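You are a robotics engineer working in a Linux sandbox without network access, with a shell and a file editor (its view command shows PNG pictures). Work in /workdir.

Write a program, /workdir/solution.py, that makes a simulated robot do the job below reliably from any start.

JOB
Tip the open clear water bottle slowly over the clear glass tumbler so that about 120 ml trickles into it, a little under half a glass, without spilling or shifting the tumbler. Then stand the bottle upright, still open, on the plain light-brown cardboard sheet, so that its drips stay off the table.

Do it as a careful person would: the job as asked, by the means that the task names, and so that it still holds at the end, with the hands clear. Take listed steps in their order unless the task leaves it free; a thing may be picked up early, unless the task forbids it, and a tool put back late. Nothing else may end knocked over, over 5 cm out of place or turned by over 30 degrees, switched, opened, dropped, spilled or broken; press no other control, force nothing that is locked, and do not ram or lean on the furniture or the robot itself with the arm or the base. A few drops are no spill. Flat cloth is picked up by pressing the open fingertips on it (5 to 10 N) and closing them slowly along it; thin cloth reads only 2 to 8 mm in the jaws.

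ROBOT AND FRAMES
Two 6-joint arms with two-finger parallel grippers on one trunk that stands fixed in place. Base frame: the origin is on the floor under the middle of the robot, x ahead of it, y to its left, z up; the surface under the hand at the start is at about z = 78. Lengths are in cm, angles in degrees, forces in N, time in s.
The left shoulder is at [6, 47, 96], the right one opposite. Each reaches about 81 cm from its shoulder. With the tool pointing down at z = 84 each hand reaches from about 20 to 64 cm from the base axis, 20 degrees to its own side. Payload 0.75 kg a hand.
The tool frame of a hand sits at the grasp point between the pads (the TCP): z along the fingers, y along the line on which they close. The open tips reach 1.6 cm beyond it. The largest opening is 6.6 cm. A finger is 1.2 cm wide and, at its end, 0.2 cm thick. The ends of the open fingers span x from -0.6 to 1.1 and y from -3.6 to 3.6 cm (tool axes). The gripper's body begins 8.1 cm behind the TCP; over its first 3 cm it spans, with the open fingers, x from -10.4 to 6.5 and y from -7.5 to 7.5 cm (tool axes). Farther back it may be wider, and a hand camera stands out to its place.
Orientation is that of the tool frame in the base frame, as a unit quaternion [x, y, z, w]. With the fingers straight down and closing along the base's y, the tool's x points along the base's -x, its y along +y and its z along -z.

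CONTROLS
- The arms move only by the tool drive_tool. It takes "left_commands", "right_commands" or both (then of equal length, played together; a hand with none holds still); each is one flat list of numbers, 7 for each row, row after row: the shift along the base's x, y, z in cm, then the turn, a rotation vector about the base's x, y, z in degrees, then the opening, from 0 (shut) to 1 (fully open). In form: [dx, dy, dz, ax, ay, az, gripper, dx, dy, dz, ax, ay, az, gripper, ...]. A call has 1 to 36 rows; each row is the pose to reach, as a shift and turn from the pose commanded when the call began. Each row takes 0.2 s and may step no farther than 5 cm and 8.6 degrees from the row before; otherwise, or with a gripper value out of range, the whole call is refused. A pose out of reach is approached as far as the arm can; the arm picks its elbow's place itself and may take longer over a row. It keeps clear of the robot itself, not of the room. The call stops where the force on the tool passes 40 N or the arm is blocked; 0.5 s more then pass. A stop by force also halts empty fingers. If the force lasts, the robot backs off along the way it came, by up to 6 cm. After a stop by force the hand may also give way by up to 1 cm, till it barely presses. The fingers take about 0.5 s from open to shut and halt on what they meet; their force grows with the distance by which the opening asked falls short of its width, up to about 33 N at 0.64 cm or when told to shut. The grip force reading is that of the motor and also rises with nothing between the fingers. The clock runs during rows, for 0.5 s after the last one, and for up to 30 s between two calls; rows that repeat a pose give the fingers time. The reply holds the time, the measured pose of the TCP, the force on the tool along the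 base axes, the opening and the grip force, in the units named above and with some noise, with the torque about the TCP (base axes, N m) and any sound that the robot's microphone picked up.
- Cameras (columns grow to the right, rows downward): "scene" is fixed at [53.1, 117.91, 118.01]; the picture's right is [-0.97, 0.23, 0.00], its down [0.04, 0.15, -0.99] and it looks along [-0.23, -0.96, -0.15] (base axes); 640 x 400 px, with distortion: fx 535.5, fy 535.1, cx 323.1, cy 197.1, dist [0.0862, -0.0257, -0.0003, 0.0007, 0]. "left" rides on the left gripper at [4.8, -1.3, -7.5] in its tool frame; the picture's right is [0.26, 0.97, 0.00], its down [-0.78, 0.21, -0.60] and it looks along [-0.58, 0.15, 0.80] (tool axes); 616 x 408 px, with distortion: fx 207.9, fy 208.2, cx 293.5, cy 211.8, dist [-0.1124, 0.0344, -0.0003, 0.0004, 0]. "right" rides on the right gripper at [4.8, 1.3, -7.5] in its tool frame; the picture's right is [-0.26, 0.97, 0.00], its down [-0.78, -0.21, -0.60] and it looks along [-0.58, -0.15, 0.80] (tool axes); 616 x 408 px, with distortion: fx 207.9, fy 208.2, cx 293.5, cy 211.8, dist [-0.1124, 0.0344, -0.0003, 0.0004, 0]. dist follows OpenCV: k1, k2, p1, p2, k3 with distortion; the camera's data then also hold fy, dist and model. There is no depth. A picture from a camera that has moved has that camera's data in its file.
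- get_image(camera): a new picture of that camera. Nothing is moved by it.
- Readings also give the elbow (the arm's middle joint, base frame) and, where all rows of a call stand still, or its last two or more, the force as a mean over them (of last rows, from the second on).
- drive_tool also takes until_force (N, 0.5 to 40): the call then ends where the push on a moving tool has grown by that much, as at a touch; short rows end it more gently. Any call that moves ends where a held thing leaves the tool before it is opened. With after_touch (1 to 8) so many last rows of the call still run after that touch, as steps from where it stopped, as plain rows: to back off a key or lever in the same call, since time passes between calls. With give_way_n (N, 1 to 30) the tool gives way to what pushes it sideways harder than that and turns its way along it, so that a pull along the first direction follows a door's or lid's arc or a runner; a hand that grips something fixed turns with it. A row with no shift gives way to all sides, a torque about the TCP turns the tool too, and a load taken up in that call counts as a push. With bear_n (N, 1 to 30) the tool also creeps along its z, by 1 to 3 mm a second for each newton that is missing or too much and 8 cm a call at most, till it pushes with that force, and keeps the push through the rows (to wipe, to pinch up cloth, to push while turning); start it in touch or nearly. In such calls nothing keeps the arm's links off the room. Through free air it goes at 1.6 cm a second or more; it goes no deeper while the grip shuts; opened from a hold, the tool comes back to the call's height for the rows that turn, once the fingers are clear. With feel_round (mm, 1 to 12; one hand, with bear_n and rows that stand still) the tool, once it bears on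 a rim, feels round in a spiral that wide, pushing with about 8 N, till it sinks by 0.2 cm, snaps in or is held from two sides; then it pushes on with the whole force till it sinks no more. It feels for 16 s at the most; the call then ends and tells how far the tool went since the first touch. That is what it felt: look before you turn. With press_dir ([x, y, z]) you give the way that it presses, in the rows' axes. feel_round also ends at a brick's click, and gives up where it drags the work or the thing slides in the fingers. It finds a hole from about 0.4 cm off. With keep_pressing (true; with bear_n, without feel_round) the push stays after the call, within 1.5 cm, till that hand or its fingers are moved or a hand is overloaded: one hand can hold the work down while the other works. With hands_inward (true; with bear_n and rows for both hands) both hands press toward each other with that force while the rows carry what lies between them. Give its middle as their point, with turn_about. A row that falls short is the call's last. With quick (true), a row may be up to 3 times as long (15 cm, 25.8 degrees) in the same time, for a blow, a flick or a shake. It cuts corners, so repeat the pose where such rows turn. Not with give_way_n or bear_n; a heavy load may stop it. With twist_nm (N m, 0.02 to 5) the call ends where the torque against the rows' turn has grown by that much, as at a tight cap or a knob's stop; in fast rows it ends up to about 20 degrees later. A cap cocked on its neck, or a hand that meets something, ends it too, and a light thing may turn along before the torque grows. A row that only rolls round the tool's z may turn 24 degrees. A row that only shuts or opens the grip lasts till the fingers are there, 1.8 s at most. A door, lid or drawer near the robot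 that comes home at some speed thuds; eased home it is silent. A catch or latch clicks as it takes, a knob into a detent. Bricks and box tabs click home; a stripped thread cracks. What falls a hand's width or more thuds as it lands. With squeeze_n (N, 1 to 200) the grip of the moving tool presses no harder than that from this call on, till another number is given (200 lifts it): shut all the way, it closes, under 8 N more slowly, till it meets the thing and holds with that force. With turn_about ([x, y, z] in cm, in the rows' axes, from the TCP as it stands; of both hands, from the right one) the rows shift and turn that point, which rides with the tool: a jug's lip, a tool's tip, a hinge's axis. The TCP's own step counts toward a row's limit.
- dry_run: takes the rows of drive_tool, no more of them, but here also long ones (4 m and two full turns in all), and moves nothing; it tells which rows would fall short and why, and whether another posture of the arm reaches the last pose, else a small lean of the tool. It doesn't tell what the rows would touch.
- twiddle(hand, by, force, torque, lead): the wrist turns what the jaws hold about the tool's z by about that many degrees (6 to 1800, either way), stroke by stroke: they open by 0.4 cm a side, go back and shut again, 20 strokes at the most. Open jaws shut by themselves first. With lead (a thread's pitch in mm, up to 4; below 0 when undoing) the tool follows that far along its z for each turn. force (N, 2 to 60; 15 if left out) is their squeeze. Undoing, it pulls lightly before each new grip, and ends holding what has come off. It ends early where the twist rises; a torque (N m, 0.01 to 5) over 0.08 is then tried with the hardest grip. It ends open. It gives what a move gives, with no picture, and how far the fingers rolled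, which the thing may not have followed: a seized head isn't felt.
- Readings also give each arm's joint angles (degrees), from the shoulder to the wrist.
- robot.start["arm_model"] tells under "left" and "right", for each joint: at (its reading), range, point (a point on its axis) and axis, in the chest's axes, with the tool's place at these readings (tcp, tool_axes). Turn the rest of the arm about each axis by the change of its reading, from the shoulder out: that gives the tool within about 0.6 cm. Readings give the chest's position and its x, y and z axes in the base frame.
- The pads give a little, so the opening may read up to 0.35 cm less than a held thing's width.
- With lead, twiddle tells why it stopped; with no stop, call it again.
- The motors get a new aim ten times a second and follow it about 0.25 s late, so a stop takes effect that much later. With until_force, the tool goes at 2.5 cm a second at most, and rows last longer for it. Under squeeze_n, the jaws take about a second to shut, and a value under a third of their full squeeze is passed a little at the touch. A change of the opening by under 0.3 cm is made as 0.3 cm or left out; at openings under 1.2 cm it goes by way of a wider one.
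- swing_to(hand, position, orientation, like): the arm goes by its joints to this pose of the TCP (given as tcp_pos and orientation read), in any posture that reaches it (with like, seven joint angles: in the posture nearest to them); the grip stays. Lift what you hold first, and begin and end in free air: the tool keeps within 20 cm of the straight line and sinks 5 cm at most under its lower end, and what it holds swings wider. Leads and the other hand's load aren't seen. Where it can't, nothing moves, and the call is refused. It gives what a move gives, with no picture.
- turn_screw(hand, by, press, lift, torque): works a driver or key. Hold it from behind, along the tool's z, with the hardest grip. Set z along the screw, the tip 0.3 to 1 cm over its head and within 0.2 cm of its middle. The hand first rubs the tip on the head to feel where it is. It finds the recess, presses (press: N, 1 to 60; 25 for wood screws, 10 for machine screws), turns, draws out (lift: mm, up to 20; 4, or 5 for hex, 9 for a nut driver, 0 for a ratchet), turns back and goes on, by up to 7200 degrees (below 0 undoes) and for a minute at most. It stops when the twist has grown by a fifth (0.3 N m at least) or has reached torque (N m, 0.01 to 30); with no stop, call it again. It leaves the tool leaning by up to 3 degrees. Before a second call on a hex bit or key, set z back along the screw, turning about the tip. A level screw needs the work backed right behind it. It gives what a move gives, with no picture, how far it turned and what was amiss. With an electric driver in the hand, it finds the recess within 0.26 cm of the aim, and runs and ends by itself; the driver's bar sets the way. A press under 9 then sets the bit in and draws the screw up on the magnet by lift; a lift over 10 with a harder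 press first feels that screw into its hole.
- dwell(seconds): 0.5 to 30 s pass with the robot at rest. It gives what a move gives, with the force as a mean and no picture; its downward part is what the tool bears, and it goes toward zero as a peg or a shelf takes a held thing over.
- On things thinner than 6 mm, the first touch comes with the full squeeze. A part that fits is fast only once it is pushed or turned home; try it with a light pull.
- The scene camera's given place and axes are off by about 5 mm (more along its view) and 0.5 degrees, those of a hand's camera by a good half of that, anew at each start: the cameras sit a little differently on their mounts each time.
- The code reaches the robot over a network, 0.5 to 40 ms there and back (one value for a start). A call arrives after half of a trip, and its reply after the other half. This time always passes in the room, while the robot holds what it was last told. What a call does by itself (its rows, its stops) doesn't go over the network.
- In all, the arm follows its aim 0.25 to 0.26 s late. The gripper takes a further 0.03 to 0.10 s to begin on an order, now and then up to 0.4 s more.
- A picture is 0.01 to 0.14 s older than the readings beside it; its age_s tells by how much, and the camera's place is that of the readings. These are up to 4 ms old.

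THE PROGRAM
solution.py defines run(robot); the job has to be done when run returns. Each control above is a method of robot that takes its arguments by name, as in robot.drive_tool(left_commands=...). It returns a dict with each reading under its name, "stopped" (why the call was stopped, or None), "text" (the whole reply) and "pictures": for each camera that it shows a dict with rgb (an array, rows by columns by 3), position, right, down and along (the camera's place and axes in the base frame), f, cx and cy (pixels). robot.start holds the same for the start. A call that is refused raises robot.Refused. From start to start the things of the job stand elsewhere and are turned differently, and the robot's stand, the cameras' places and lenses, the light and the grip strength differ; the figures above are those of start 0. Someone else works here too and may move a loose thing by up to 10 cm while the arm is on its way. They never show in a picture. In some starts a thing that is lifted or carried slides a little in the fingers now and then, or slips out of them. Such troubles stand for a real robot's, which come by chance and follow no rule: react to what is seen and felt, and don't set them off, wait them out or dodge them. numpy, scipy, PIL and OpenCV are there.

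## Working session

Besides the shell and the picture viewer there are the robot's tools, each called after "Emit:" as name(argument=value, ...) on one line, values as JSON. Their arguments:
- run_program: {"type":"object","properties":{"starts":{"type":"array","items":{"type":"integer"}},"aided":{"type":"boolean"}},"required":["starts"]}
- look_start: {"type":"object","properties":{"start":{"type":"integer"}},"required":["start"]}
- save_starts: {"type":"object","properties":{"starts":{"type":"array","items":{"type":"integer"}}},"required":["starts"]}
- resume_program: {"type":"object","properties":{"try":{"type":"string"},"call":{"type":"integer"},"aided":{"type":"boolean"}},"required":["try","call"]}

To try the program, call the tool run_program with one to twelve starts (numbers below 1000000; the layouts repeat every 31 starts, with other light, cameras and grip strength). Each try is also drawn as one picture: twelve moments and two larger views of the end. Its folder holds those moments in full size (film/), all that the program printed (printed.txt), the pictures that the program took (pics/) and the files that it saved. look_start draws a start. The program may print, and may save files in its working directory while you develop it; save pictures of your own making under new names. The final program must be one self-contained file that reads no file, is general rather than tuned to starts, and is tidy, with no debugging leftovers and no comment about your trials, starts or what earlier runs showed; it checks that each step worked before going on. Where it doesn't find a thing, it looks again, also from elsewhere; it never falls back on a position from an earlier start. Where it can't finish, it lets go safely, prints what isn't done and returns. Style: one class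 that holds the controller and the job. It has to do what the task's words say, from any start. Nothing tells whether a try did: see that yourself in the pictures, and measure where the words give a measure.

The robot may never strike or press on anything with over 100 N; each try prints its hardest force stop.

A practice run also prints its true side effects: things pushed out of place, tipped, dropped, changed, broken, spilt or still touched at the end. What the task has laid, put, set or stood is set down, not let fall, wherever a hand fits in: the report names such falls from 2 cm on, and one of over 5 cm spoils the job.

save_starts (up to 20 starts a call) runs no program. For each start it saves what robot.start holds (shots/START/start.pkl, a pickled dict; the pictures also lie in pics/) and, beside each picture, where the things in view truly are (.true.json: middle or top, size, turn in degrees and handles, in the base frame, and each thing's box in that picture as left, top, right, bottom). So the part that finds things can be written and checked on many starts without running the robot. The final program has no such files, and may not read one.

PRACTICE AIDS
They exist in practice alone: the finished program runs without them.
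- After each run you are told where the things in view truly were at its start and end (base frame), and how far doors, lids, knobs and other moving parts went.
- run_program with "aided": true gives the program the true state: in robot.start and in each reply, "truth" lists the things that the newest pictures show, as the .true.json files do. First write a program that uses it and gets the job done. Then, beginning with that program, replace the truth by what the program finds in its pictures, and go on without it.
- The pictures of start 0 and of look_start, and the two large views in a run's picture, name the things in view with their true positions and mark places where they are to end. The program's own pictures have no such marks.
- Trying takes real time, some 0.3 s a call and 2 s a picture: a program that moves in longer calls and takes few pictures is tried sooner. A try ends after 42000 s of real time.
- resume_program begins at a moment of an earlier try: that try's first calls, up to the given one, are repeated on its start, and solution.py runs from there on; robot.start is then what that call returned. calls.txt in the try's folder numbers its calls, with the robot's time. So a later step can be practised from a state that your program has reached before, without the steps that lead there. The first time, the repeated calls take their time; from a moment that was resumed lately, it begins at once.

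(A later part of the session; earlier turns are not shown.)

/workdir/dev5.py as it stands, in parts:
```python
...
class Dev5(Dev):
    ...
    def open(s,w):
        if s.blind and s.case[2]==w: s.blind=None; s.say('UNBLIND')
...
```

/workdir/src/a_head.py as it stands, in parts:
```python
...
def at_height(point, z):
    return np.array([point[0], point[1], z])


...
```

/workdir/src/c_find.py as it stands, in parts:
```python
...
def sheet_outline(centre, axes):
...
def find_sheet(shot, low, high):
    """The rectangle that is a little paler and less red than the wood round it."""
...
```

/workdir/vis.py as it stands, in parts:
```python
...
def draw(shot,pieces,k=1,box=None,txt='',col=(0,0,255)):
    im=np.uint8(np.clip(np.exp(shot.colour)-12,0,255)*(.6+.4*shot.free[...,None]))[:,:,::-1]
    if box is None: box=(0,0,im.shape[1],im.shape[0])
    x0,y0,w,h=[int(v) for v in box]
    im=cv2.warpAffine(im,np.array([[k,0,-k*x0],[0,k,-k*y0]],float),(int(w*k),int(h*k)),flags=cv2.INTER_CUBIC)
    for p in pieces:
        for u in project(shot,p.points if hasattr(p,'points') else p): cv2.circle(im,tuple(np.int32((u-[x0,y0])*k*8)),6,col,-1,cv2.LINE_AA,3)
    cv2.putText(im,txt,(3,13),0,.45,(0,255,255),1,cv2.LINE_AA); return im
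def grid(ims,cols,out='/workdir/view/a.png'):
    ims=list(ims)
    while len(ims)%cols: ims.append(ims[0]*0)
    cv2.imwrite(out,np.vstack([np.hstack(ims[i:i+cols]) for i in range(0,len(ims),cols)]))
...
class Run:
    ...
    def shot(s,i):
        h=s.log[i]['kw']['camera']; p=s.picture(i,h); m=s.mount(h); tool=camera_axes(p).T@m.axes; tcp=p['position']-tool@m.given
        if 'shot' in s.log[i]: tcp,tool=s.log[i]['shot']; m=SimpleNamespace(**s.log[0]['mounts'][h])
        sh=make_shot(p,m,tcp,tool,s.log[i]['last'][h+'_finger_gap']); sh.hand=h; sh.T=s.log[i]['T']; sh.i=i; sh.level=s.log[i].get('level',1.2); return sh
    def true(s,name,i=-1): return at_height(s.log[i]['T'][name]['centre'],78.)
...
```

```bash
cd /workdir; cat src/b_vision.py; cat src/c_find.py
```

```text
# ---------------------------------------------------------------- pictures

def project(shot, points):
    """Pixels of points in the base frame; those behind the camera land outside the picture."""
    local = (points - shot.position) @ shot.axes.T
    xy = np.clip(local[..., :2] / np.maximum(local[..., 2:], 1e-3), -5, 5)
    r2 = (xy ** 2).sum(-1, keepdims=True)
    return xy * (1 + r2 * (shot.dist[0] + r2 * shot.dist[1])) * shot.focal + shot.centre


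def sample(image, pixels):
    pixels = np.asarray(pixels, np.float32)
    grid = pixels.reshape(len(pixels), -1, 2)
    values = cv2.remap(image, grid, None, cv2.INTER_LINEAR, borderMode=cv2.BORDER_REPLICATE)
    return values.reshape(pixels.shape[:-1] + image.shape[2:])


def finger_outline(side, gap):
    return np.stack([FINGER[:, 0], side * (gap / 2 + FINGER[:, 1]), FINGER[:, 2]], axis=1)


def make_shot(picture, mount, tcp, tool, gap=None):
    """A hand camera's picture as log colours, with its pose and the part that is clear of fingers."""
    shot = SimpleNamespace(
        tcp=tcp, tool=tool, position=tcp + tool @ mount.position, axes=mount.axes @ tool.T,
        focal=np.array([picture["f"], picture.get("fy", picture["f"])]),
        centre=np.array([picture["cx"], picture["cy"]]), dist=picture.get("dist", (0, 0)),
        colour=np.log(np.asarray(picture["rgb"], np.float32) + 12))
    free = np.zeros(shot.colour.shape[:2], np.uint8)
    free[2:-2, 2:-2] = 1
    for side in (-1, 1) if gap is not None else ():
        corners = project(shot, tcp + finger_outline(side, gap) @ tool.T)
        corners[[0, 3]] = corners[[1, 2]] + 900 * unit(corners[[0, 3]] - corners[[1, 2]])
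        cv2.fillPoly(free, [np.int32(corners)], 0)
        cv2.polylines(free, [np.int32(corners)], True, 0, 7)
    shot.free = free.astype(np.float32)
    return shot


def camera_axes(picture):
    return np.array([picture["right"], picture["down"], picture["along"]], float)


def find_mount(picture, tcp, tool, gap):
    """Where a camera sits on its hand, set right by the fingers that it sees."""
    mount = SimpleNamespace(axes=camera_axes(picture) @ tool, given=(picture["position"] - tcp) @ tool)
    mount.position = mount.given
    mount.position = mount.given - fit_fingers(make_shot(picture, mount, tcp, tool), gap)
    mount.view = make_shot(picture, mount, np.zeros(3), np.eye(3), gap)
    mount.margins = cv2.distanceTransform(np.uint8(mount.view.free), cv2.DIST_L2, 3)
    return mount


def darkness(colour):
    return -colour.mean(-1)


def greenness(colour):
    return colour[..., 1] - np.maximum(colour[..., 0], colour[..., 2])


def yellowness(colour):
    return np.maximum(colour[..., 1] - colour[..., 2] - np.abs(colour[..., 0] - colour[..., 1]), 0)


def whiteness(colour):
    return saturate(0.3 - np.ptp(colour, axis=-1), 0.1) * saturate(colour.mean(-1) - 4.3, 0.3)


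def greyness(colour):
    """Rises from wood to water, glass and paper."""
    return colour[..., 2] - colour[..., 0]


CONTRASTS = np.array([[1, 1, 1], [-3, 0, 3], [-2, 4, -2]]).T / 3  # brightness and two tints
STEP = 0.5  # pixels between the samples across an outline


def rise(values, blur):
    """Height of a step up along the second axis."""
    return ndimage.gaussian_filter1d(values, blur / STEP, 1, order=1, mode="nearest") * 2.5 * blur / STEP


def ridge(values, half_width):
    """How far a value stands out over both its neighbours along the second axis."""
    smooth = ndimage.gaussian_filter1d(values, max(0.5, half_width / 4) / STEP, 1, mode="nearest")
    k = int(round(half_width / STEP))
    padded = np.pad(smooth, ((0, 0), (k, k)), mode="edge")
    return smooth - np.maximum(padded[:, :-2 * k], padded[:, 2 * k:])


def saturate(values, half):
    values = np.maximum(values, 0)
    return values / (values + half)


def curve(points, inward, cue, weight=1.0):
    """A piece of outline; `cue` rates colour profiles that run across it toward `inward`."""
    return SimpleNamespace(points=points, inward=inward, cue=cue, weight=weight)


def across(shot, piece):
    pixels = project(shot, piece.points)
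    normals = unit(np.gradient(pixels, axis=0)[:, ::-1] * [1, -1] + 1e-9)
    inward = project(shot, piece.points + 0.05 * piece.inward) - pixels
    return pixels, normals * np.where((normals * inward).sum(1) < 0, -1, 1)[:, None]


def responses(shot, piece, reach):
    """Cue values across a piece of outline, and where they can be seen."""
    pixels, normals = across(shot, piece)
    offsets = np.arange(-reach, reach + STEP / 2, STEP)
    spots = pixels[:, None] + offsets[:, None] * normals[:, None]
    return piece.cue(sample(shot.colour, spots)), sample(shot.free, spots) > 0.99


def rate_outline(shot, pieces):
    """For each piece of an outline, its mean cue and the share of it that is in view."""
    match, in_view = [], []
    for piece in pieces:
        values, seen = responses(shot, piece, 12)
        middle = values.shape[1] // 2
        seen = seen[:, middle]
        match.append(values[seen, middle - 1:middle + 2].max(1).mean() if seen.any() else 0.0)
        in_view.append(seen.mean())
    return np.array(match), np.array(in_view)


def align(shot, outline, spread, prior=0.02):
    """Find the parameters at which outline(parameters) lies best on the picture.

    A cross-entropy search, from blurred cues to sharp ones, around zero and within about
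    `spread`. Gives the parameters and the outline's rating there.
    """
    rng = np.random.default_rng(0)
    spread = np.asarray(spread, float)
    best = np.zeros(len(spread))
    for scope in (1.0, 0.35, 0.12):
        pieces = outline(best * spread)
        pixels, normals = (np.vstack(part) for part in zip(*(across(shot, p) for p in pieces)))
        moved = [np.vstack([p.points for p in outline((best + 0.01 * e) * spread)])
                 for e in np.eye(len(best))]
        slopes = np.stack([((project(shot, m) - pixels) * normals).sum(1) / 0.01 for m in moved])
        sway = np.linalg.norm(slopes, axis=0)
        reach = int(np.clip(2.5 * scope * np.median(sway), 4, 70)) + 8
        table = []
        for piece in pieces:
            values, seen = responses(shot, piece, reach)
            table.append(np.where(seen, values, 0.15) * piece.weight / len(values))
        table = np.vstack(table) / sum(p.weight for p in pieces)
        mean, cover = np.zeros(len(best)), np.eye(len(best)) * scope ** 2
        for blur in np.geomspace(max(0.35 * scope * np.median(sway), 0.5), 0.4, 10):
            soft = ndimage.gaussian_filter1d(table, blur / STEP, 1, mode="nearest")
            tries = rng.multivariate_normal(mean, cover, 900)
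            index = np.clip((tries @ slopes + reach) / STEP + 0.5, 0, table.shape[1] - 1).astype(int)
            score = soft[np.arange(len(soft)), index].sum(1)
            score -= prior / (1 + blur) * ((best + tries) ** 2).sum(1) / 2
            elite = tries[np.argsort(score)[-60:]]
            mean, cover = elite.mean(0), 1.5 * np.cov(elite.T).reshape(cover.shape) + 0.1 * cover
        best = best + mean
    return (best * spread, *rate_outline(shot, outline(best * spread)))


def lean(axis, angles):
    """The axis turned by two small angles about directions square to it."""
    return turn(angles @ spokes(axis, np.array([0.3, 0.2, -0.1]) + np.cross(axis, UP), [0, 90])) @ axis


def fit_fingers(shot, gap):
    """How far the fingers appear from where they should, in the tool's axes."""
    def cue(profiles):
        return saturate(rise(darkness(profiles), 1.2), 0.4)

    def outline(shift):
        pieces = []
        for side in (-1, 1):
            corners = shot.tcp + (finger_outline(side, gap) + shift) @ shot.tool.T
            for start, end in zip(corners[:-1], corners[1:]):
                points = start + np.linspace(0.1, 0.9, 12)[:, None] * (end - start)
                pieces.append(curve(points, unit(corners.mean(0) - points), cue))
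        return pieces

    return align(shot, outline, [0.35] * 3)[0]


def ring_outline(shot, centre, axis, span):
    """The yellow ring at the bottle's neck, to `span` degrees either side of its near point.

    From below it is dark amber, and the bottle's shoulder hides its far half.
    """
    view = shot.position - centre
    from_below = unit(view) @ axis < -0.4
    half_width = np.clip(0.35 * shot.focal[0] / np.linalg.norm(view), 2.5, 6)

    def cue(profiles):
        return saturate(ridge(-greyness(profiles) / 2 if from_below else yellowness(profiles), half_width), 0.12)

    circle = spokes(axis, view, np.linspace(-1, 1, 36) * (min(span, 85) if from_below else span))
    return curve(centre + RING_RADIUS * circle, -circle, cue)


def bottle_outline(shot, foot, axis, waist=BOTTLE_RADIUS):
    """The label's two green borders and two sides, and the ring."""
    view = shot.position - foot
    distance = np.linalg.norm(view - axis * (view @ axis))
    flank = np.degrees(np.arccos(min(BOTTLE_RADIUS / distance, 0.9)))
    arc = BOTTLE_RADIUS * spokes(axis, view, np.linspace(-0.9, 0.9, 30) * flank)

    def border(profiles):
        return saturate(rise(greenness(profiles), 1.2), 0.1)

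    def side(profiles):
        return saturate(np.linalg.norm(rise(profiles, 1.0), axis=-1), 0.25)

    pieces = [curve(foot + LABEL_LOW * axis + arc, axis, border),
              curve(foot + LABEL_HIGH * axis + arc, -axis, border)]
    heights = np.linspace(LABEL_LOW + 0.1, LABEL_HIGH - 0.1, 24)[:, None]
    for spoke in spokes(axis, view, [-flank, flank]):
        pieces.append(curve(foot + heights * axis + waist * spoke, -spoke, side, 0.8))
    return pieces + [ring_outline(shot, foot + RING_HEIGHT * axis, axis, 130)]


def tumbler_outline(shot, foot, axis):
    """The dark rim, the greyish floor or top of the water, and the near edge of the base."""
    view = shot.position - foot
    zoom = shot.focal[0] / np.linalg.norm(view - RIM_HEIGHT * axis)

    def rim(profiles):
        return saturate(ridge(darkness(profiles), np.clip(0.3 * zoom, 2.0, 4)), 0.15)

    def floor(profiles):
        return saturate(rise(greyness(profiles), 1.5), 0.08)

    circle = spokes(axis, view, np.linspace(-175, 175, 60))
    return [curve(foot + RIM_HEIGHT * axis + RIM_RADIUS * circle, -circle, rim, 1.5),
            curve(foot + shot.level * axis + inner_radius(shot.level) * circle, -circle, floor),
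            curve(foot + BASE_RADIUS * circle[20:40], -circle[20:40], floor, 0.4)]


def fit_standing(shot, outline, foot, axis, pivot, shift, angle):
    """A round thing near a guessed pose, which may be off by `shift` and by `angle` about `pivot`."""
    def pose(x):
        leaning = lean(axis, x[3:])
        return foot + x[:3] + pivot * (axis - leaning), leaning

    x, match, in_view = align(shot, lambda x: outline(shot, *pose(x)), [shift] * 3 + [angle] * 2)
    found_foot, found_axis = pose(x)
    return SimpleNamespace(foot=found_foot, axis=found_axis, match=match, in_view=in_view)


def table_grid(low, high, pitch):
    x, y = np.meshgrid(np.arange(low[0], high[0], pitch), np.arange(low[1], high[1], pitch), indexing="ij")
    return np.stack([x, y, np.full_like(x, TABLE)], axis=-1)


def peaks(score, spacing, count):
    """Indices of the highest local maxima of a map."""
    tops = np.argwhere((score == ndimage.maximum_filter(score, spacing)) & (score > 0))
    return [tuple(top) for top in tops[np.argsort(-score[tuple(tops.T)])[:count]]]


def rim_candidates(shot, low, high, count=4):
    """Spots over which a dark circle of about the rim's size shows at the rim's height."""
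    pitch, margin = 0.2, 5.5
    spots = table_grid(low - margin, high + margin, pitch)
    pixels = project(shot, spots + RIM_HEIGHT * UP)
    plan = cv2.GaussianBlur(sample(darkness(shot.colour), pixels), (0, 0), 0.7)
    free = sample(shot.free, pixels)

    def shifted(image, offset):
        matrix = np.float32([[1, 0, -offset[1] / pitch], [0, 1, -offset[0] / pitch]])
        return cv2.warpAffine(image, matrix, image.shape[::-1], borderMode=cv2.BORDER_REPLICATE)

    radii = RIM_RADIUS * np.array([0.86, 0.93, 1.0, 1.07, 1.15])
    score = np.zeros((len(radii),) + plan.shape, np.float32)
    for angle in range(0, 180, 10):
        way = heading(angle)
        line = plan - np.maximum(shifted(plan, 0.6 * way), shifted(plan, -0.6 * way))
        line = cv2.dilate(saturate(line, 0.12) * free, np.ones((2, 2)))
        for total, radius in zip(score, radii):
            total += shifted(line, radius * way) + shifted(line, -radius * way)
    return [spots[top] for top in peaks(score.max(0), 15, count)]


def bottle_candidates(shot, low, high, count=5):
    """Spots over which a yellow ring shows at the neck's height and green at the label's."""
    def stripes(image, half):
        thin = cv2.morphologyEx(cv2.GaussianBlur(image, (0, 0), 0.7), cv2.MORPH_TOPHAT, np.ones((13, 13)))
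        return saturate(thin, half) * shot.free

    def along(image, blur, height, points):
        soft = cv2.GaussianBlur(cv2.dilate(image, np.ones((blur, blur))), (0, 0), blur / 3)
        return sample(soft, project(shot, spots[:, :, None] + height * UP + points)).mean(-1)

    spots = table_grid(low, high, 0.5)
    front = unit((shot.position - spots) * [1, 1, 0])[:, :, None]
    angles = np.radians(np.linspace(-60, 60, 7))[:, None]
    arc = BOTTLE_RADIUS * (np.cos(angles) * front + np.sin(angles) * np.cross(UP, front))
    colour = cv2.GaussianBlur(shot.colour, (0, 0), 0.7)
    green = saturate(greenness(colour), 0.08) * shot.free
    white = whiteness(colour) * shot.free
    ring = along(stripes(yellowness(shot.colour), 0.25), 5, RING_HEIGHT,
                 RING_RADIUS * spokes(UP, heading(0), np.arange(0, 360, 30)))
    label = (along(green, 7, LABEL_LOW, arc) + along(green, 7, LABEL_HIGH, arc)
             + along(white, 5, LABEL_HIGH - 1.5, arc))
    return [spots[top] for top in peaks(label * ring ** 2, 9, count)]


def sighting(fit, height, depth_noise, quality):
    """Add to a fit its best-known point, which lies at `height` on its axis, and how good it is."""
    fit.height, fit.point = height, fit.foot + height * fit.axis
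    fit.depth_noise, fit.quality = depth_noise, quality * (tilt(fit.axis) < 14)
    return fit


def best_fit(fits, least):
    best = max(fits, key=lambda fit: fit.quality, default=None)
    return best if best is not None and best.quality >= least else None


def fit_bottle(shot, foot, axis, shift, angle):
    fit = fit_standing(shot, bottle_outline, foot, axis, (LABEL_LOW + LABEL_HIGH) / 2, shift, angle)
    lower, upper, *sides, ring = fit.match * fit.in_view
    fit.label = np.cbrt(lower * upper * np.mean(sides))
    band = BOTTLE_RADIUS * spokes(fit.axis, shot.position - fit.foot, np.linspace(-60, 60, 25))
    white = whiteness(sample(shot.colour, project(shot, fit.foot + 9.5 * fit.axis + band))).mean()
    return sighting(fit, 12.0, 6e-4, np.cbrt(lower * np.mean(sides) * ring) * min(white / 0.4, 1.0))


def seek_bottle(shot, foot):
    """The bottle close ahead of the hand, whose camera may point some degrees off."""
    seeds = [foot + aside * shot.tool[:, 1] + up * UP for aside in (0, -2, 2, -4, 4) for up in (-1, 1)]
    fits = [fit_bottle(shot, seed, UP, 1.2, 4.0) for seed in seeds]
    return max(fits, key=lambda fit: fit.label + 0.3 * fit.match[-1])


def fit_grip(shot, grip, gap):
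    """The held bottle's foot and axis in the tool's frame; it may have slid and swung on the pads."""
    pad = grip.foot - grip.axis * (grip.foot @ grip.axis)

    def pose(x, slide):
        swing = turn([0, x[3], x[4]])
        return pad + x[:3] + swing @ (grip.foot - pad + slide * grip.axis), swing @ grip.axis

    def outline(foot, axis):
        return bottle_outline(shot, shot.tcp + shot.tool @ foot, shot.tool @ axis, (gap / 2 + BOTTLE_RADIUS) / 2)

    def search(slide, swing, spread):
        start = np.array([0, 0, 0, swing, 0])
        x, match, in_view = align(shot, lambda x: outline(*pose(start + x, slide)), spread)
        lower, upper, _, _, ring = np.maximum(match * in_view + 0.12 * (1 - in_view), 0.05)
        foot, axis = pose(start + x, slide)
        return SimpleNamespace(foot=foot, axis=axis, quality=np.cbrt(lower * upper * ring))

    narrow, wide = [0.25, 0.1, 0.15, 1.5, 0.7], [0.8, 0.2, 0.4, 5, 1.2]
    fits = [search(0, 0, narrow), search(0, 0, wide), search(-1.5, 0, wide)]
    if best_fit(fits, 0.35) is None:
        fits += [search(slide, swing, wide) for slide in (0, -3) for swing in (0, -12, 12, -24, 24, -36)]
    return best_fit(fits, 0.2)


def fit_tumbler(shot, foot, shift):
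    fit = fit_standing(shot, tumbler_outline, foot, UP, RIM_HEIGHT, shift, 4.0)
    rim, floor, _ = fit.match * fit.in_view
    return sighting(fit, RIM_HEIGHT, 2.5e-4, rim ** 0.75 * min(floor, 0.5) ** 0.25)


def confirm_tumbler(shot, foot):
    """The tumbler, if it is where it is expected; there a fainter rim will do."""
    fit = fit_tumbler(shot, foot, 1.5)
    rim, floor, base = fit.match * fit.in_view
    clear = fit.quality > 0.34 or (fit.quality > 0.15 and floor > 0.3 and base > 0.38)
    return fit if clear and apart(fit.foot, foot) < 2.5 else None


def still_there(shot, tumbler):
    """Whether the tumbler's base, or else its rim, shows where it was fitted by a camera that has not moved."""
    rim, _, base = rate_outline(shot, tumbler_outline(shot, tumbler.foot, tumbler.axis))[0]
    return base > 0.6 * tumbler.match[2] if tumbler.match[2] > 0.25 else rim > 0.4 * tumbler.match[0]


def find_tumbler(shot, low, high):
    return best_fit([fit_tumbler(shot, spot, 1.5) for spot in rim_candidates(shot, low, high)], 0.36)


def find_bottle(shot, low, high):
    return best_fit([fit_bottle(shot, spot, UP, 1.5, 4.0) for spot in bottle_candidates(shot, low, high)], 0.42)


def sheet_outline(centre, axes):
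    def edge(profiles):
        brown_inside = np.clip(-5 * np.roll(greyness(profiles), -6, axis=1), 0, 1)
        return brown_inside * np.sqrt(saturate(rise(profiles[..., 1], 1.2), 0.15)
                                      * saturate(rise(profiles[..., 1] - profiles[..., 0], 1.8), 0.06))

    corners = centre + np.array([[1, 1], [1, -1], [-1, -1], [-1, 1]]) * SHEET_HALF @ axes[:, :2].T
    return [curve(np.linspace(start, end, 32)[1:-1], unit(2 * centre - start - end), edge)
            for start, end in zip(corners, np.roll(corners, 1, axis=0))]


def find_sheet(shot, low, high):
    """The rectangle that is a little paler and less red than the wood round it."""
    pitch, margin = 0.5, 16
    spots = table_grid(low - margin, high + margin, pitch)
    pixels = project(shot, spots)
    colour, free = sample(shot.colour, pixels), sample(shot.free, pixels)
    tint = colour[..., 1:] - colour[..., :1]
    wooden = (free > 0.9) & (np.abs(tint - WOOD_TINT) < [0.15, 0.25]).all(-1)
    if wooden.sum() < 400:
        return None
    off = (tint - np.quantile(tint[wooden], 0.35, axis=0) - SHEET_TINT) / [0.07, 0.13]
    evidence = np.float32((np.exp(-(off ** 2).sum(-1) / 2) - 0.4) * free)
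    window = table_grid([-margin] * 2, [margin + pitch] * 2, pitch)
    options = []
    for yaw in range(0, 180, 6):
        outside = (np.abs(window @ turn(yaw * UP)[:, :2]) - SHEET_HALF).max(-1)
        kernel = np.float32(outside < 0) - np.float32((outside >= 0) & (outside < 2.5))
        score = cv2.filter2D(evidence, -1, kernel / (outside < 0).sum(), borderType=cv2.BORDER_CONSTANT)
        score[((spots[..., :2] < low) | (spots[..., :2] > high)).any(-1)] = 0
        options.append((score.max(), yaw, np.unravel_index(score.argmax(), score.shape)))
    likeness, yaw, top = max(options)
    if likeness < 0.25:
        return None

    def pose(x):
        return spots[top] + x[:3], turn(x[3:]) @ turn(yaw * UP)

    x, match, in_view = align(shot, lambda x: sheet_outline(*pose(x)), [1.5, 1.5, 1.5, 3, 3, 4])
    centre, axes = pose(x)
    edges = np.sort(match * in_view)
    fit = SimpleNamespace(foot=centre - SHEET_THICKNESS * UP, axis=axes[:, 2], yaw=azimuth(axes[:, 0]))
    return best_fit([sighting(fit, SHEET_THICKNESS, 2.5e-4, np.sqrt(edges[1] * edges.mean()))], 0.3)


FINDERS = {"bottle": find_bottle, "tumbler": find_tumbler, "sheet": find_sheet}


def find_near(shot, name, place, reach=14.0):
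    """A thing at its last place, or as far from it as someone may have moved it."""
    fit = (name == "tumbler" and confirm_tumbler(shot, place)
           or FINDERS[name](shot, place[:2] - reach, np.minimum(place[:2] + reach, AREA[1])))
    return fit if fit is not None and apart(fit.foot, place) < reach else None


def fit_ring(shot, centre, axis):
    """The middle of the yellow ring at the neck near a guess, and how well it shows."""
    def outline(shift):
        return [ring_outline(shot, centre + shift, axis, 175)]

    shift, match, in_view = align(shot, outline, [1.0] * 3, prior=0.04)
    return centre + shift, match[0] * in_view[0]


def inner_radius(height):
    return np.interp(height, [FLOOR_HEIGHT, RIM_HEIGHT], [FLOOR_RADIUS, INNER_RIM_RADIUS])


def volume_at(level):
    radius = inner_radius(level)
    return np.pi * (level - FLOOR_HEIGHT) * (FLOOR_RADIUS ** 2 + FLOOR_RADIUS * radius + radius ** 2) / 3


def wall_view(shot, tumbler):
    """Colours on a grid over the tumbler's near wall, cleared of drops, with the heights at which
    each line of sight enters the glass and leaves it."""
    heights = np.arange(FLOOR_HEIGHT + 0.15, RIM_HEIGHT - 0.7, 0.05)[:, None, None]
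    front = spokes(tumbler.axis, shot.position - tumbler.foot, np.linspace(-50, 50, 41))
    wall = heights * tumbler.axis + inner_radius(heights) * front
    colours = cv2.morphologyEx(sample(shot.colour, project(shot, tumbler.foot + wall)), cv2.MORPH_OPEN, np.ones((7, 3)))
    rays = tumbler.foot + wall - shot.position
    drop, near = rays @ tumbler.axis, wall @ tumbler.axis
    run = rays - drop[..., None] * tumbler.axis
    far = near - 2 * drop * (wall * run).sum(-1) / (run ** 2).sum(-1)
    return SimpleNamespace(colours=colours.reshape(-1, 3) @ CONTRASTS, near=near.ravel(), far=far.ravel())


def water_level(view, earlier, levels):
    """Which of these levels best explains how the view has changed since an earlier one, at levels[0].

    A level parts the view into the water's side, its top and the empty glass; each part veils the
    earlier colours in its own way. Also gives the share of the change that the level explains.
    """
    def parts(level):
        return (view.near >= level).astype(int) + (view.far >= level)

    def misfit(level):
        labels = np.unique(3 * parts(levels[0]) + parts(level), return_inverse=True)[1]
        members = np.eye(labels.max() + 1)[labels]
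        old, new = (c - (members.T @ c / members.sum(0)[:, None])[labels] for c in (earlier.colours, view.colours))
        shine = ((old * new).sum(1) @ members) / ((old ** 2).sum(1) @ members + 1e-6)
        return ((new - shine[labels, None] * old) ** 2).sum()

    misfits = np.array([misfit(level) for level in levels])
    return levels[misfits.argmin()], 1 - misfits.min() / (misfits[0] + 1e-6)


def trend(history):
    """The volume now and its rise per second, by a line through (time, volume) pairs."""
    times, volumes = np.array(history).T
    times = times - times.mean()
    rate = max(times @ volumes / (times @ times + 0.3), 0.0)
    return volumes.mean() + rate * times[-1], rate


def floor_greyness(shot, tumbler):
    """Rises with the first drops on the tumbler's floor."""
    rings = np.linspace(0.2, 0.9, 8)[:, None, None] * spokes(tumbler.axis, heading(0), np.arange(0, 360, 10))
    floor = tumbler.foot + FLOOR_HEIGHT * tumbler.axis + FLOOR_RADIUS * rings
    return greyness(sample(shot.colour, project(shot, floor))).mean()


def sight_weights(ray, depth_noise):
    """Rows that turn an error of a sighted point into units of its noise, across and along the ray."""
    distance = np.linalg.norm(ray)
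    return np.vstack([spokes(unit(ray), UP, [0, 90]) / (0.1 + 0.005 * distance),
                      unit(ray) / (0.1 + depth_noise * distance ** 2)])


def agreeing(sightings):
    """The best group of (shot, fit) pairs that put a thing at the same place, best first."""
    groups = [[s for s in sightings if apart(s[1].point, fit.point) < 8] for _, fit in sightings]
    group = max(groups, key=lambda group: sum(fit.quality ** 2 for _, fit in group), default=[])
    return sorted(group, key=lambda s: -s[1].quality)
```

```bash
cd /workdir; cat devlib.py dev1.py dev5.py t37.py ed.py
```

```text
# ======== dev harness
import pickle as _pickle, traceback as _tb, time as _time
np.set_printoptions(precision=2, suppress=True, linewidth=200)
class Proxy:
    def __init__(s, robot):
        s._r = robot; s.start = robot.start; s.Refused = robot.Refused; s.log = []; s.truth = {}; s.marks = []
        s._note('start', {}, robot.start)
    def _note(s, name, kw, rep):
        t = rep.get('truth')
        if t:
            for th in (t['things'] if isinstance(t, dict) else t): s.truth[th['name']] = th
        d = {k: v for k, v in rep.items() if k not in ('pictures', 'text', 'truth')}
        d['call'] = name; d['kw'] = kw; d['cams'] = list(rep.get('pictures') or {})
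        if t: d['truth'] = {th['name']: th for th in (t['things'] if isinstance(t, dict) else t) if th['name'] in ('water bottle', 'tumbler', 'packing board', 'kitchen scale')}
        import sys
        f = sys._getframe(2); names = []
        while f and len(names) < 6: names.append(f.f_code.co_name); f = f.f_back
        d['where'] = names
        if 'sound' in rep.get('text', '') or 'heard' in rep.get('text', ''): d['text'] = rep['text']
        s.log.append(d)
    def __getattr__(s, name):
        f = getattr(s._r, name)
        def call(**kw):
            try: rep = f(**kw)
            except s.Refused as e:
                s.log.append(dict(call=name, kw=kw, refused=str(e), cams=[], where=[])); raise
            s._note(name, kw, rep); return rep
        return call
    def true(s, name): return at_height(s.truth[name]['centre'], 78.0)
    def save(s): _pickle.dump(s.log, open('log.pkl', 'wb'))
def dev_run(robot, job):
    p = Proxy(robot)
    try: job(p)
    except Exception: print(_tb.format_exc()[-1500:])
    finally: p.save()
def true_err(r,P):
    return ' '.join(f"{n[0]}{(P.place(n)-r.true(m))[:2]}" for n,m in [('bottle','water bottle'),('tumbler','tumbler'),('sheet','packing board')] if m in r.truth)
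class Dev(Pourer):
    def __init__(s,r):
        Pourer.__init__(s,r); r.log[0]['mounts']={h:dict(axes=m.axes,given=m.given,position=m.position) for h,m in s.mounts.items()}
        for n in 'survey choose_hand reach_for_bottle close_in measure_grip take_bottle carry come_alongside aim trickle pour set_down stand_bottle back_off locate glimpse lift set_fingers on_sheet put_away withdraw'.split(): s.wrap(n)
    def say(s,*a):
        t=' '.join(str(x) for x in a); s.robot.log[-1].setdefault('say',[]).append(t); open('say.txt','a').write(f"[{len(s.robot.log)-1} {s.reading['time_s']}] {t}\n")
    def wrap(s,n):
        f=getattr(s,n)
        def g(*a,**k):
            try: v=f(*a,**k)
            except (Setback,Failure) as e: s.say(n,'RAISED',type(e).__name__,e); raise
            r=s.robot; b=r.truth.get('water bottle',{})
            o=f"{n} {[x for x in a if isinstance(x,str)] or ''} -> {v if not isinstance(v,SimpleNamespace) else 'ok'} {s.hand}"
            if n in('survey','spot'): o+=' '+true_err(r,s)+(f" at {s.place(a[1])[:2]}" if n=='spot' else '')
            elif s.grip is not None and s.hand and n not in ('glimpse','locate','take_bottle','pour','carry'):
                ft,ax=s.held_bottle(); u=usual_grip()
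                o+=f" gap {s.gap(s.hand)} grip {np.round(s.grip.foot+9.5*s.grip.axis,1)} {np.round(np.degrees(np.cross(u.axis,s.grip.axis)))} mid {np.round(ft+10.65*ax,1)} tilt {tilt(ax):.1f}"
            if n=='measure_grip': o+=f" q {getattr(s.grip,'quality',0):.2f}"
            if n in('measure_grip','close_in','stand_bottle'): o+=f" TRUE {b.get('centre')} {b.get('tilt')}"
            if n=='trickle':
                o+=f" level {s.level:.2f} vol {s.poured():.0f}"; print(f"trickle {v} {s.poured():.0f} ml",end='; ')
            if n=='come_alongside' and v: s.robot.log[-1]['scene']=(v.tumbler.foot,v.tumbler.axis); o+=f" match {v.tumbler.match}"
            s.say(o); return v
        setattr(s,n,g)
    def look(s,h):
        sh=Pourer.look(s,h); d=s.robot.log[-1]; d['shot']=(sh.tcp,sh.tool); d['state']=s.state.copy(); d['grip']=None if s.grip is None else (s.grip.foot,s.grip.axis); d['hand']=s.hand; d['level']=s.level
        d['held']=None if s.grip is None else s.held_bottle(); s.last_shot=sh; return sh
    def send(s,rows,**k):
        try: v=Pourer.send(s,rows,**k)
        finally:
            s.robot.log[-1]['pose']={h:s.pose(h) for h in SIDES}
            if s.reading['stopped']: s.say('STOP',list(rows),s.reading['stopped'][:150])
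        return v
    def move(s,goals,*a,**k):
        v=Pourer.move(s,goals,*a,**k)
        if not v: s.say('SHORT',{h:round(s.way_to(h,g),1) for h,g in goals.items()},s.robot.log[-1]['where'][4:])
        return v
    def trace(s,shot,scene,wet,rate,shows):
        ft,ax=s.held_bottle(); b=s.robot.truth.get('water bottle',{})
        s.say(f"  tilt {tilt(ax):.1f} ({b.get('tilt')}) wet {wet:.3f} level {s.level:.2f} {shows} vol {s.poured():.0f} rate {rate:.1f} lip {lip_of(ft,ax)+scene.offset-scene.tumbler.point} off {scene.offset}")
def job(r):
    P=Dev(r)
    try: P.run()
    finally: print(P.hand,'t',P.reading['time_s'],'calls',len(r.log),'stops',sum(bool(d.get('stopped')) for d in r.log))
def run(robot): dev_run(robot,job)
# pretend that a thing has been moved: its estimate is wrong, and it is not looked at, until a given moment
CASES={(25,5):('bottle',(5,-7),'reach'),(46,10):('bottle',(-4,7),'close'),(53,-7):('tumbler',(6,6),'lifted'),(42,-3):('tumbler',(-2,-9),'watch'),
       (45,8):('sheet',(7,-6),'locate'),(42,2):('sheet',(3,9),'carry'),(50,4):('tumbler',(8,3),'aim'),(49,0):('bottle',(3,1),'close')}
class Dev5(Dev):
    blind=None
    def survey(s,n):
        Pourer.survey(s,n)
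        if s.hand is None:
            s.case=CASES[min(CASES,key=lambda k:apart(k,s.place('bottle')))]; print(s.case); s.blind=s.case[0]; s.state[SLOTS[s.blind]]+=s.case[1]
    def open(s,w):
        if s.blind and s.case[2]==w: s.blind=None; s.say('UNBLIND')
    def spot(s,shot,name): return True if name==s.blind else Pourer.spot(s,shot,name)
    def reach_for_bottle(s): s.open('reach'); return Pourer.reach_for_bottle(s)
    def close_in(s,y): s.open('close'); return Pourer.close_in(s,y)
    def come_alongside(s,a): s.open('lifted'); return Pourer.come_alongside(s,a)
    def watch(s,p,t,d,e,*a):
        if e>0: s.open('watch'); s.open('aim')
        return Pourer.watch(s,p,t,d,e,*a)
    def carry(s,*a):
        if s.filled(): s.open('carry')
        return Pourer.carry(s,*a)
    def locate(s,n):
        if n=='sheet': s.open('locate')
        return Pourer.locate(s,n)
def job(r):
    P=Dev5(r)
    try: P.run()
    finally: print(P.hand,'t',P.reading['time_s'],'calls',len(r.log),'stops',sum(bool(d.get('stopped')) for d in r.log))
from vis import *
import sys
ims=[]
for a in sys.argv[1:]:
    name,i=a.split(':'); i=int(i); r=Run(name); sh=r.shot(i); p=at_height(r.log[i]['state'][18:20],78); f=find_sheet(sh,p[:2]-13,p[:2]+13)
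    print(a,f and (f.foot,f.yaw,f.quality))
    ims.append(draw(sh,sheet_outline(f.point,turn(np.degrees(np.cross(UP,f.axis)))@turn(f.yaw*UP)) if f else [],.8,txt=a))
grid(ims,2)
def sub(path, old, new):
    path='/workdir/src/'+{'a':'a_head','b':'b_vision','c':'c_find','d':'d_plan','e':'e_job'}.get(path,path)+'.py'
    s=open(path).read(); assert s.count(old)==1,(path,old[:60],s.count(old)); open(path,'w').write(s.replace(old,new))
def cut(path, start, end, new):
    path='/workdir/src/'+{'a':'a_head','b':'b_vision','c':'c_find','d':'d_plan','e':'e_job'}.get(path,path)+'.py'
    s=open(path).read(); assert s.count(start)==1,(start,s.count(start)); a=s.index(start); b=s.index(end,a+1) if end else len(s); open(path,'w').write(s[:a]+new+s[b:])
```

```bash
cd /workdir; grep -n "glimpse\|locate\|UNBLIND\|carry\|stand_bottle" runs/025_start81/say.txt | tail -14; grep -n "glimpse\|locate\|UNBLIND\|carry\|stand_bottle" runs/025_start82/say.txt | tail -14; cat vis.py; python3 t37.py 025_start81:241 025_start81:243 2>&1 | tail
```

```text
11:[43 42.0] glimpse ['tumbler'] -> False left
16:[61 56.2] carry  -> True left
77:[197 132.4] glimpse ['sheet'] -> True left
89:[238 159.5] carry  -> True left
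90:[238 159.5] UNBLIND
91:[241 162.0] glimpse ['sheet'] -> False left
92:[243 163.3] glimpse ['sheet'] -> False left
93:[245 165.4] glimpse ['sheet'] -> False left
94:[247 167.3] glimpse ['sheet'] -> False left
95:[250 170.6] glimpse ['sheet'] -> False left
96:[250 170.6] locate RAISED Failure the sheet was not found
97:[250 170.6] stand_bottle RAISED Failure the sheet was not found
103:[270 184.1] carry  -> True left
11:[48 47.0] glimpse ['tumbler'] -> True right
13:[51 48.5] carry  -> True right
68:[172 118.6] glimpse ['sheet'] -> True right
69:[172 118.6] UNBLIND
74:[188 129.6] carry  -> True right
75:[190 131.3] glimpse ['sheet'] -> False right
76:[191 131.3] glimpse ['sheet'] -> False right
77:[192 131.3] glimpse ['sheet'] -> False right
78:[194 133.1] glimpse ['sheet'] -> False right
79:[196 134.4] glimpse ['sheet'] -> False right
80:[196 134.4] locate RAISED Failure the sheet was not found
81:[196 134.4] stand_bottle RAISED Failure the sheet was not found
86:[212 145.6] carry  -> True right
import glob,pickle,json
for f in sorted(glob.glob('/workdir/src/[abcd]_*.py')): exec(compile(open(f).read(),f,'exec'))
np.set_printoptions(precision=2,suppress=True,linewidth=200)
def mount_of(start,h):
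    p=start['pictures'][h]; R=Rotation.from_quat(start[h+'_orientation']).as_matrix()
    return SimpleNamespace(axes=np.array([p['right'],p['down'],p['along']])@R,position=R.T@(p['position']-np.array(start[h+'_tcp_pos'])),shift=np.zeros(3))
def draw(shot,pieces,k=1,box=None,txt='',col=(0,0,255)):
    im=np.uint8(np.clip(np.exp(shot.colour)-12,0,255)*(.6+.4*shot.free[...,None]))[:,:,::-1]
    if box is None: box=(0,0,im.shape[1],im.shape[0])
    x0,y0,w,h=[int(v) for v in box]
    im=cv2.warpAffine(im,np.array([[k,0,-k*x0],[0,k,-k*y0]],float),(int(w*k),int(h*k)),flags=cv2.INTER_CUBIC)
    for p in pieces:
        for u in project(shot,p.points if hasattr(p,'points') else p): cv2.circle(im,tuple(np.int32((u-[x0,y0])*k*8)),6,col,-1,cv2.LINE_AA,3)
    cv2.putText(im,txt,(3,13),0,.45,(0,255,255),1,cv2.LINE_AA); return im
def grid(ims,cols,out='/workdir/view/a.png'):
    ims=list(ims)
    while len(ims)%cols: ims.append(ims[0]*0)
    cv2.imwrite(out,np.vstack([np.hstack(ims[i:i+cols]) for i in range(0,len(ims),cols)]))
import os
class Run:
    def __init__(s,name):
        s.dir=name if '/' in name else '/workdir/runs/'+name; s.name=os.path.basename(s.dir); s.start=int(s.name.split('start')[1])
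        s.log=pickle.load(open(s.dir+'/log.pkl','rb')); s.mounts={}
        s.pics=[]; last=s.log[0]; truth={}
        for i,d in enumerate(s.log):
            if 'left_tcp_pos' in d: last=d
            truth={**truth,**d.get('truth',{})}; d['T']=truth; d['last']=last
            if d['call']=='get_image': s.pics.append((i,d['kw']['camera']))
    def picture(s,i,h):
        fs=sorted((f[:-4] for f in glob.glob(s.dir+'/pics/*.png') if not os.path.basename(f).startswith('000')),key=lambda f:int(os.path.basename(f).split('_')[0]))
        f=fs[len(fs)-len(s.pics)+s.pics.index((i,h))]; assert f.endswith(h),(f,h)
        p=json.load(open(f+'.json')); p['rgb']=cv2.imread(f+'.png')[:,:,::-1]
        for k in ('position','right','down','along'): p[k]=np.array(p[k])
        return p
    def mount(s,h):
        if h not in s.mounts:
            i=[i for i,c in s.pics if c==h][0]; d=dict(s.log[i]['last']); d['pictures']={h:s.picture(i,h)}
            s.mounts[h]=find_mount(d['pictures'][h],np.array(d[h+'_tcp_pos']),Rotation.from_quat(d[h+'_orientation']).as_matrix(),d[h+'_finger_gap'])
        return s.mounts[h]
    def shot(s,i):
        h=s.log[i]['kw']['camera']; p=s.picture(i,h); m=s.mount(h); tool=camera_axes(p).T@m.axes; tcp=p['position']-tool@m.given
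        if 'shot' in s.log[i]: tcp,tool=s.log[i]['shot']; m=SimpleNamespace(**s.log[0]['mounts'][h])
        sh=make_shot(p,m,tcp,tool,s.log[i]['last'][h+'_finger_gap']); sh.hand=h; sh.T=s.log[i]['T']; sh.i=i; sh.level=s.log[i].get('level',1.2); return sh
    def true(s,name,i=-1): return at_height(s.log[i]['T'][name]['centre'],78.)
def runs(pat): return [Run(d) for d in sorted(glob.glob('/workdir/runs/'+pat),key=lambda d:(d.split('_start')[0],int(d.split('start')[1]))) if os.path.exists(d+'/log.pkl')]
def ring_pts(c,r,n=40): return c+r*spokes(UP,heading(0),np.linspace(0,360,n))
025_start81:241 None
025_start81:243 None
```

```bash
cd /workdir; python3 t37.py 025_start81:241 025_start81:243 025_start81:247 025_start81:250 025_start82:190 025_start82:194 2>&1 | tail
```

```text
025_start81:241 None
025_start81:243 None
025_start81:247 None
025_start81:250 None
025_start82:190 None
025_start82:194 None
```

View /workdir/view/a.png

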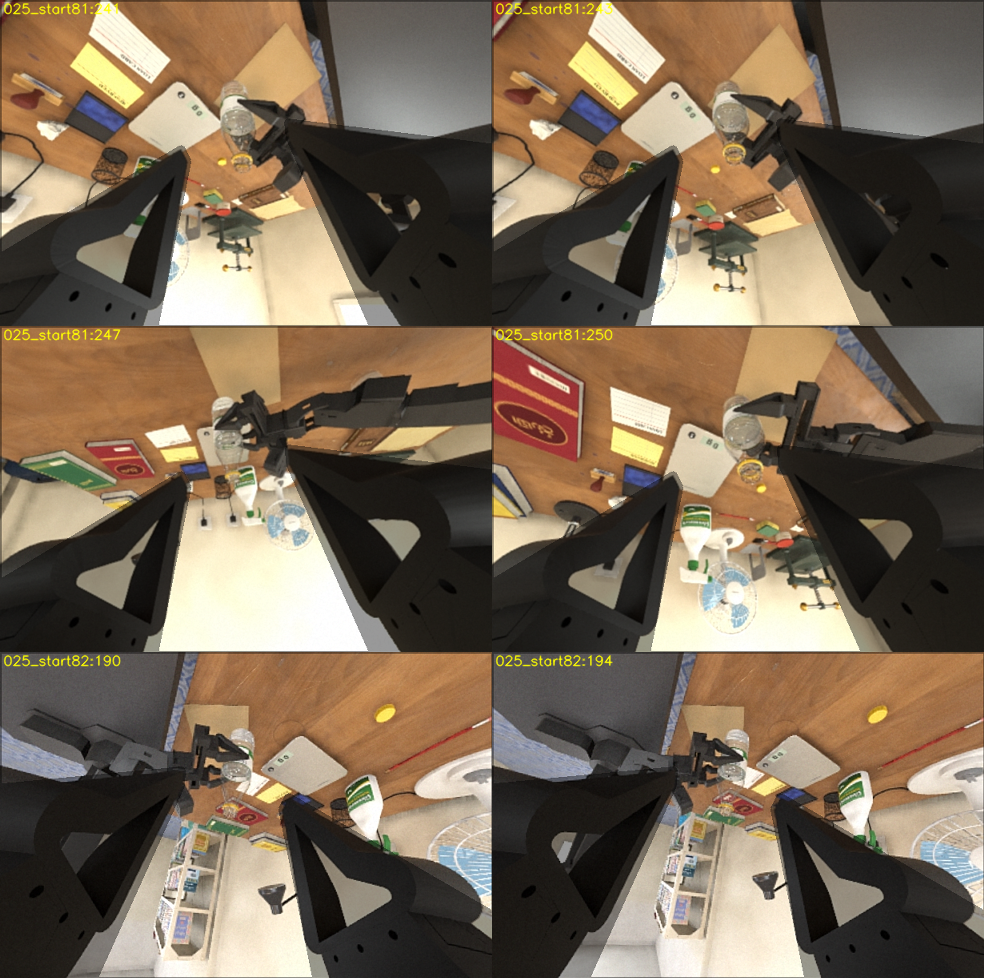

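```bash
cd /workdir; cat > t48.py <<'E'
from vis import *
import sys,inspect
src=open('/workdir/src/c_find.py').read()
a=src.index('def find_sheet'); b=src.index('FINDERS =')
code=src[a:b].replace("    if likeness < 0.25:","    print('  likeness',round(likeness,2),yaw,spots[top]); DBG['ev']=evidence\n    if likeness < 0.05:").replace("    fit = SimpleNamespace(foot=centre","    print('  match',match,in_view,centre,'q',np.sqrt(edges[1]*edges.mean())); DBG['o']=sheet_outline(centre,axes)\n    fit = SimpleNamespace(foot=centre")
DBG={}; exec(code)
ims=[]
for a in sys.argv[1:]:
    name,i=a.split(':'); i=int(i); r=Run(name); sh=r.shot(i); p=at_height(r.log[i]['state'][18:20],78); print(a,p,r.true('packing board',i)); DBG.clear()
    f=find_sheet(sh,p[:2]-14,p[:2]+14)
    im=draw(sh,DBG.get('o',[]),.8,txt=a)
    if 'ev' in DBG:
        e=cv2.resize(np.uint8((DBG['ev']+.4)*255),(120,120)); im[-120:,:120]=e[...,None]
    ims.append(im)
grid(ims,2)
E
python3 t48.py 025_start81:241 025_start81:243 025_start81:247 025_start81:250 025_start82:190 025_start82:194; cat t38.py
```

```text
025_start81:241 [ 39.27 -16.75  78.  ] [ 32.4 -10.6  78. ]
  likeness 0.41 126 [ 26.77 -10.25  78.  ]
  match [0.09 0.05 0.14 0.19] [1. 1. 1. 1.] [27.33 -9.73 78.41] q 0.10077122189679126
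025_start81:243 [ 39.27 -16.75  78.  ] [ 32.4 -10.6  78. ]
  likeness 0.35 126 [ 25.77 -11.25  78.  ]
  match [0.13 0.03 0.12 0.19] [1.   0.93 0.8  1.  ] [26.47 -9.71 78.49] q 0.10188630368252294
025_start81:247 [ 39.27 -16.75  78.  ] [ 32.4 -10.6  78. ]
  likeness 0.45 18 [ 32.27 -10.75  78.  ]
  match [0.68 0.27 0.5  0.  ] [0.77 1.   1.   0.  ] [ 31.85 -10.84  78.  ] q 0.2938642492939243
025_start81:250 [ 39.27 -16.75  78.  ] [ 32.4 -10.6  78. ]
  likeness 0.3 132 [ 25.27 -12.75  78.  ]
  match [0.   0.06 0.08 0.14] [0.  0.5 1.  0.9] [ 25.17 -12.3   78.12] q 0.041477700236622214
025_start82:190 [ 35.61 -20.59  78.  ] [ 32.5 -29.8  78. ]
  likeness 0.21 90 [ 28.11 -28.09  78.  ]
  match [0.18 0.15 0.05 0.08] [1. 1. 1. 1.] [ 29.29 -28.13  77.28] q 0.09336018932031638
025_start82:194 [ 35.61 -20.59  78.  ] [ 32.5 -29.8  78. ]
  likeness 0.24 90 [ 28.11 -25.59  78.  ]
  match [0.17 0.15 0.07 0.17] [1. 1. 1. 1.] [ 29.68 -26.57  79.68] q 0.14335733534805856
from vis import *
import sys
errs=[];miss=0;n=0
for r in runs('018*')+runs('019*'):
    for i,h in r.pics:
        d=r.log[i]; w=d['where']
        if 'state' not in d or h==d.get('hand'): continue
        later=[k for k in range(i) if any('trickle ' in s for s in r.log[k].get('say',[]))]
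        if not later or 'trickle' in w or 'aim' in w: continue
        sh=r.shot(i); p=at_height(d['state'][18:20],78); f=find_sheet(sh,p[:2]-13,np.minimum(p[:2]+13,AREA[1])); n+=1
        if f is None: miss+=1; continue
        e=apart(f.foot,r.true('packing board',i)); errs.append(e)
        if e>2.2: print(r.name,i,np.round(f.foot-r.true('packing board',i),1),round(f.quality,2),w[3:5])
print(n,'miss',miss,np.quantile(errs,[.5,.9,1]))
```

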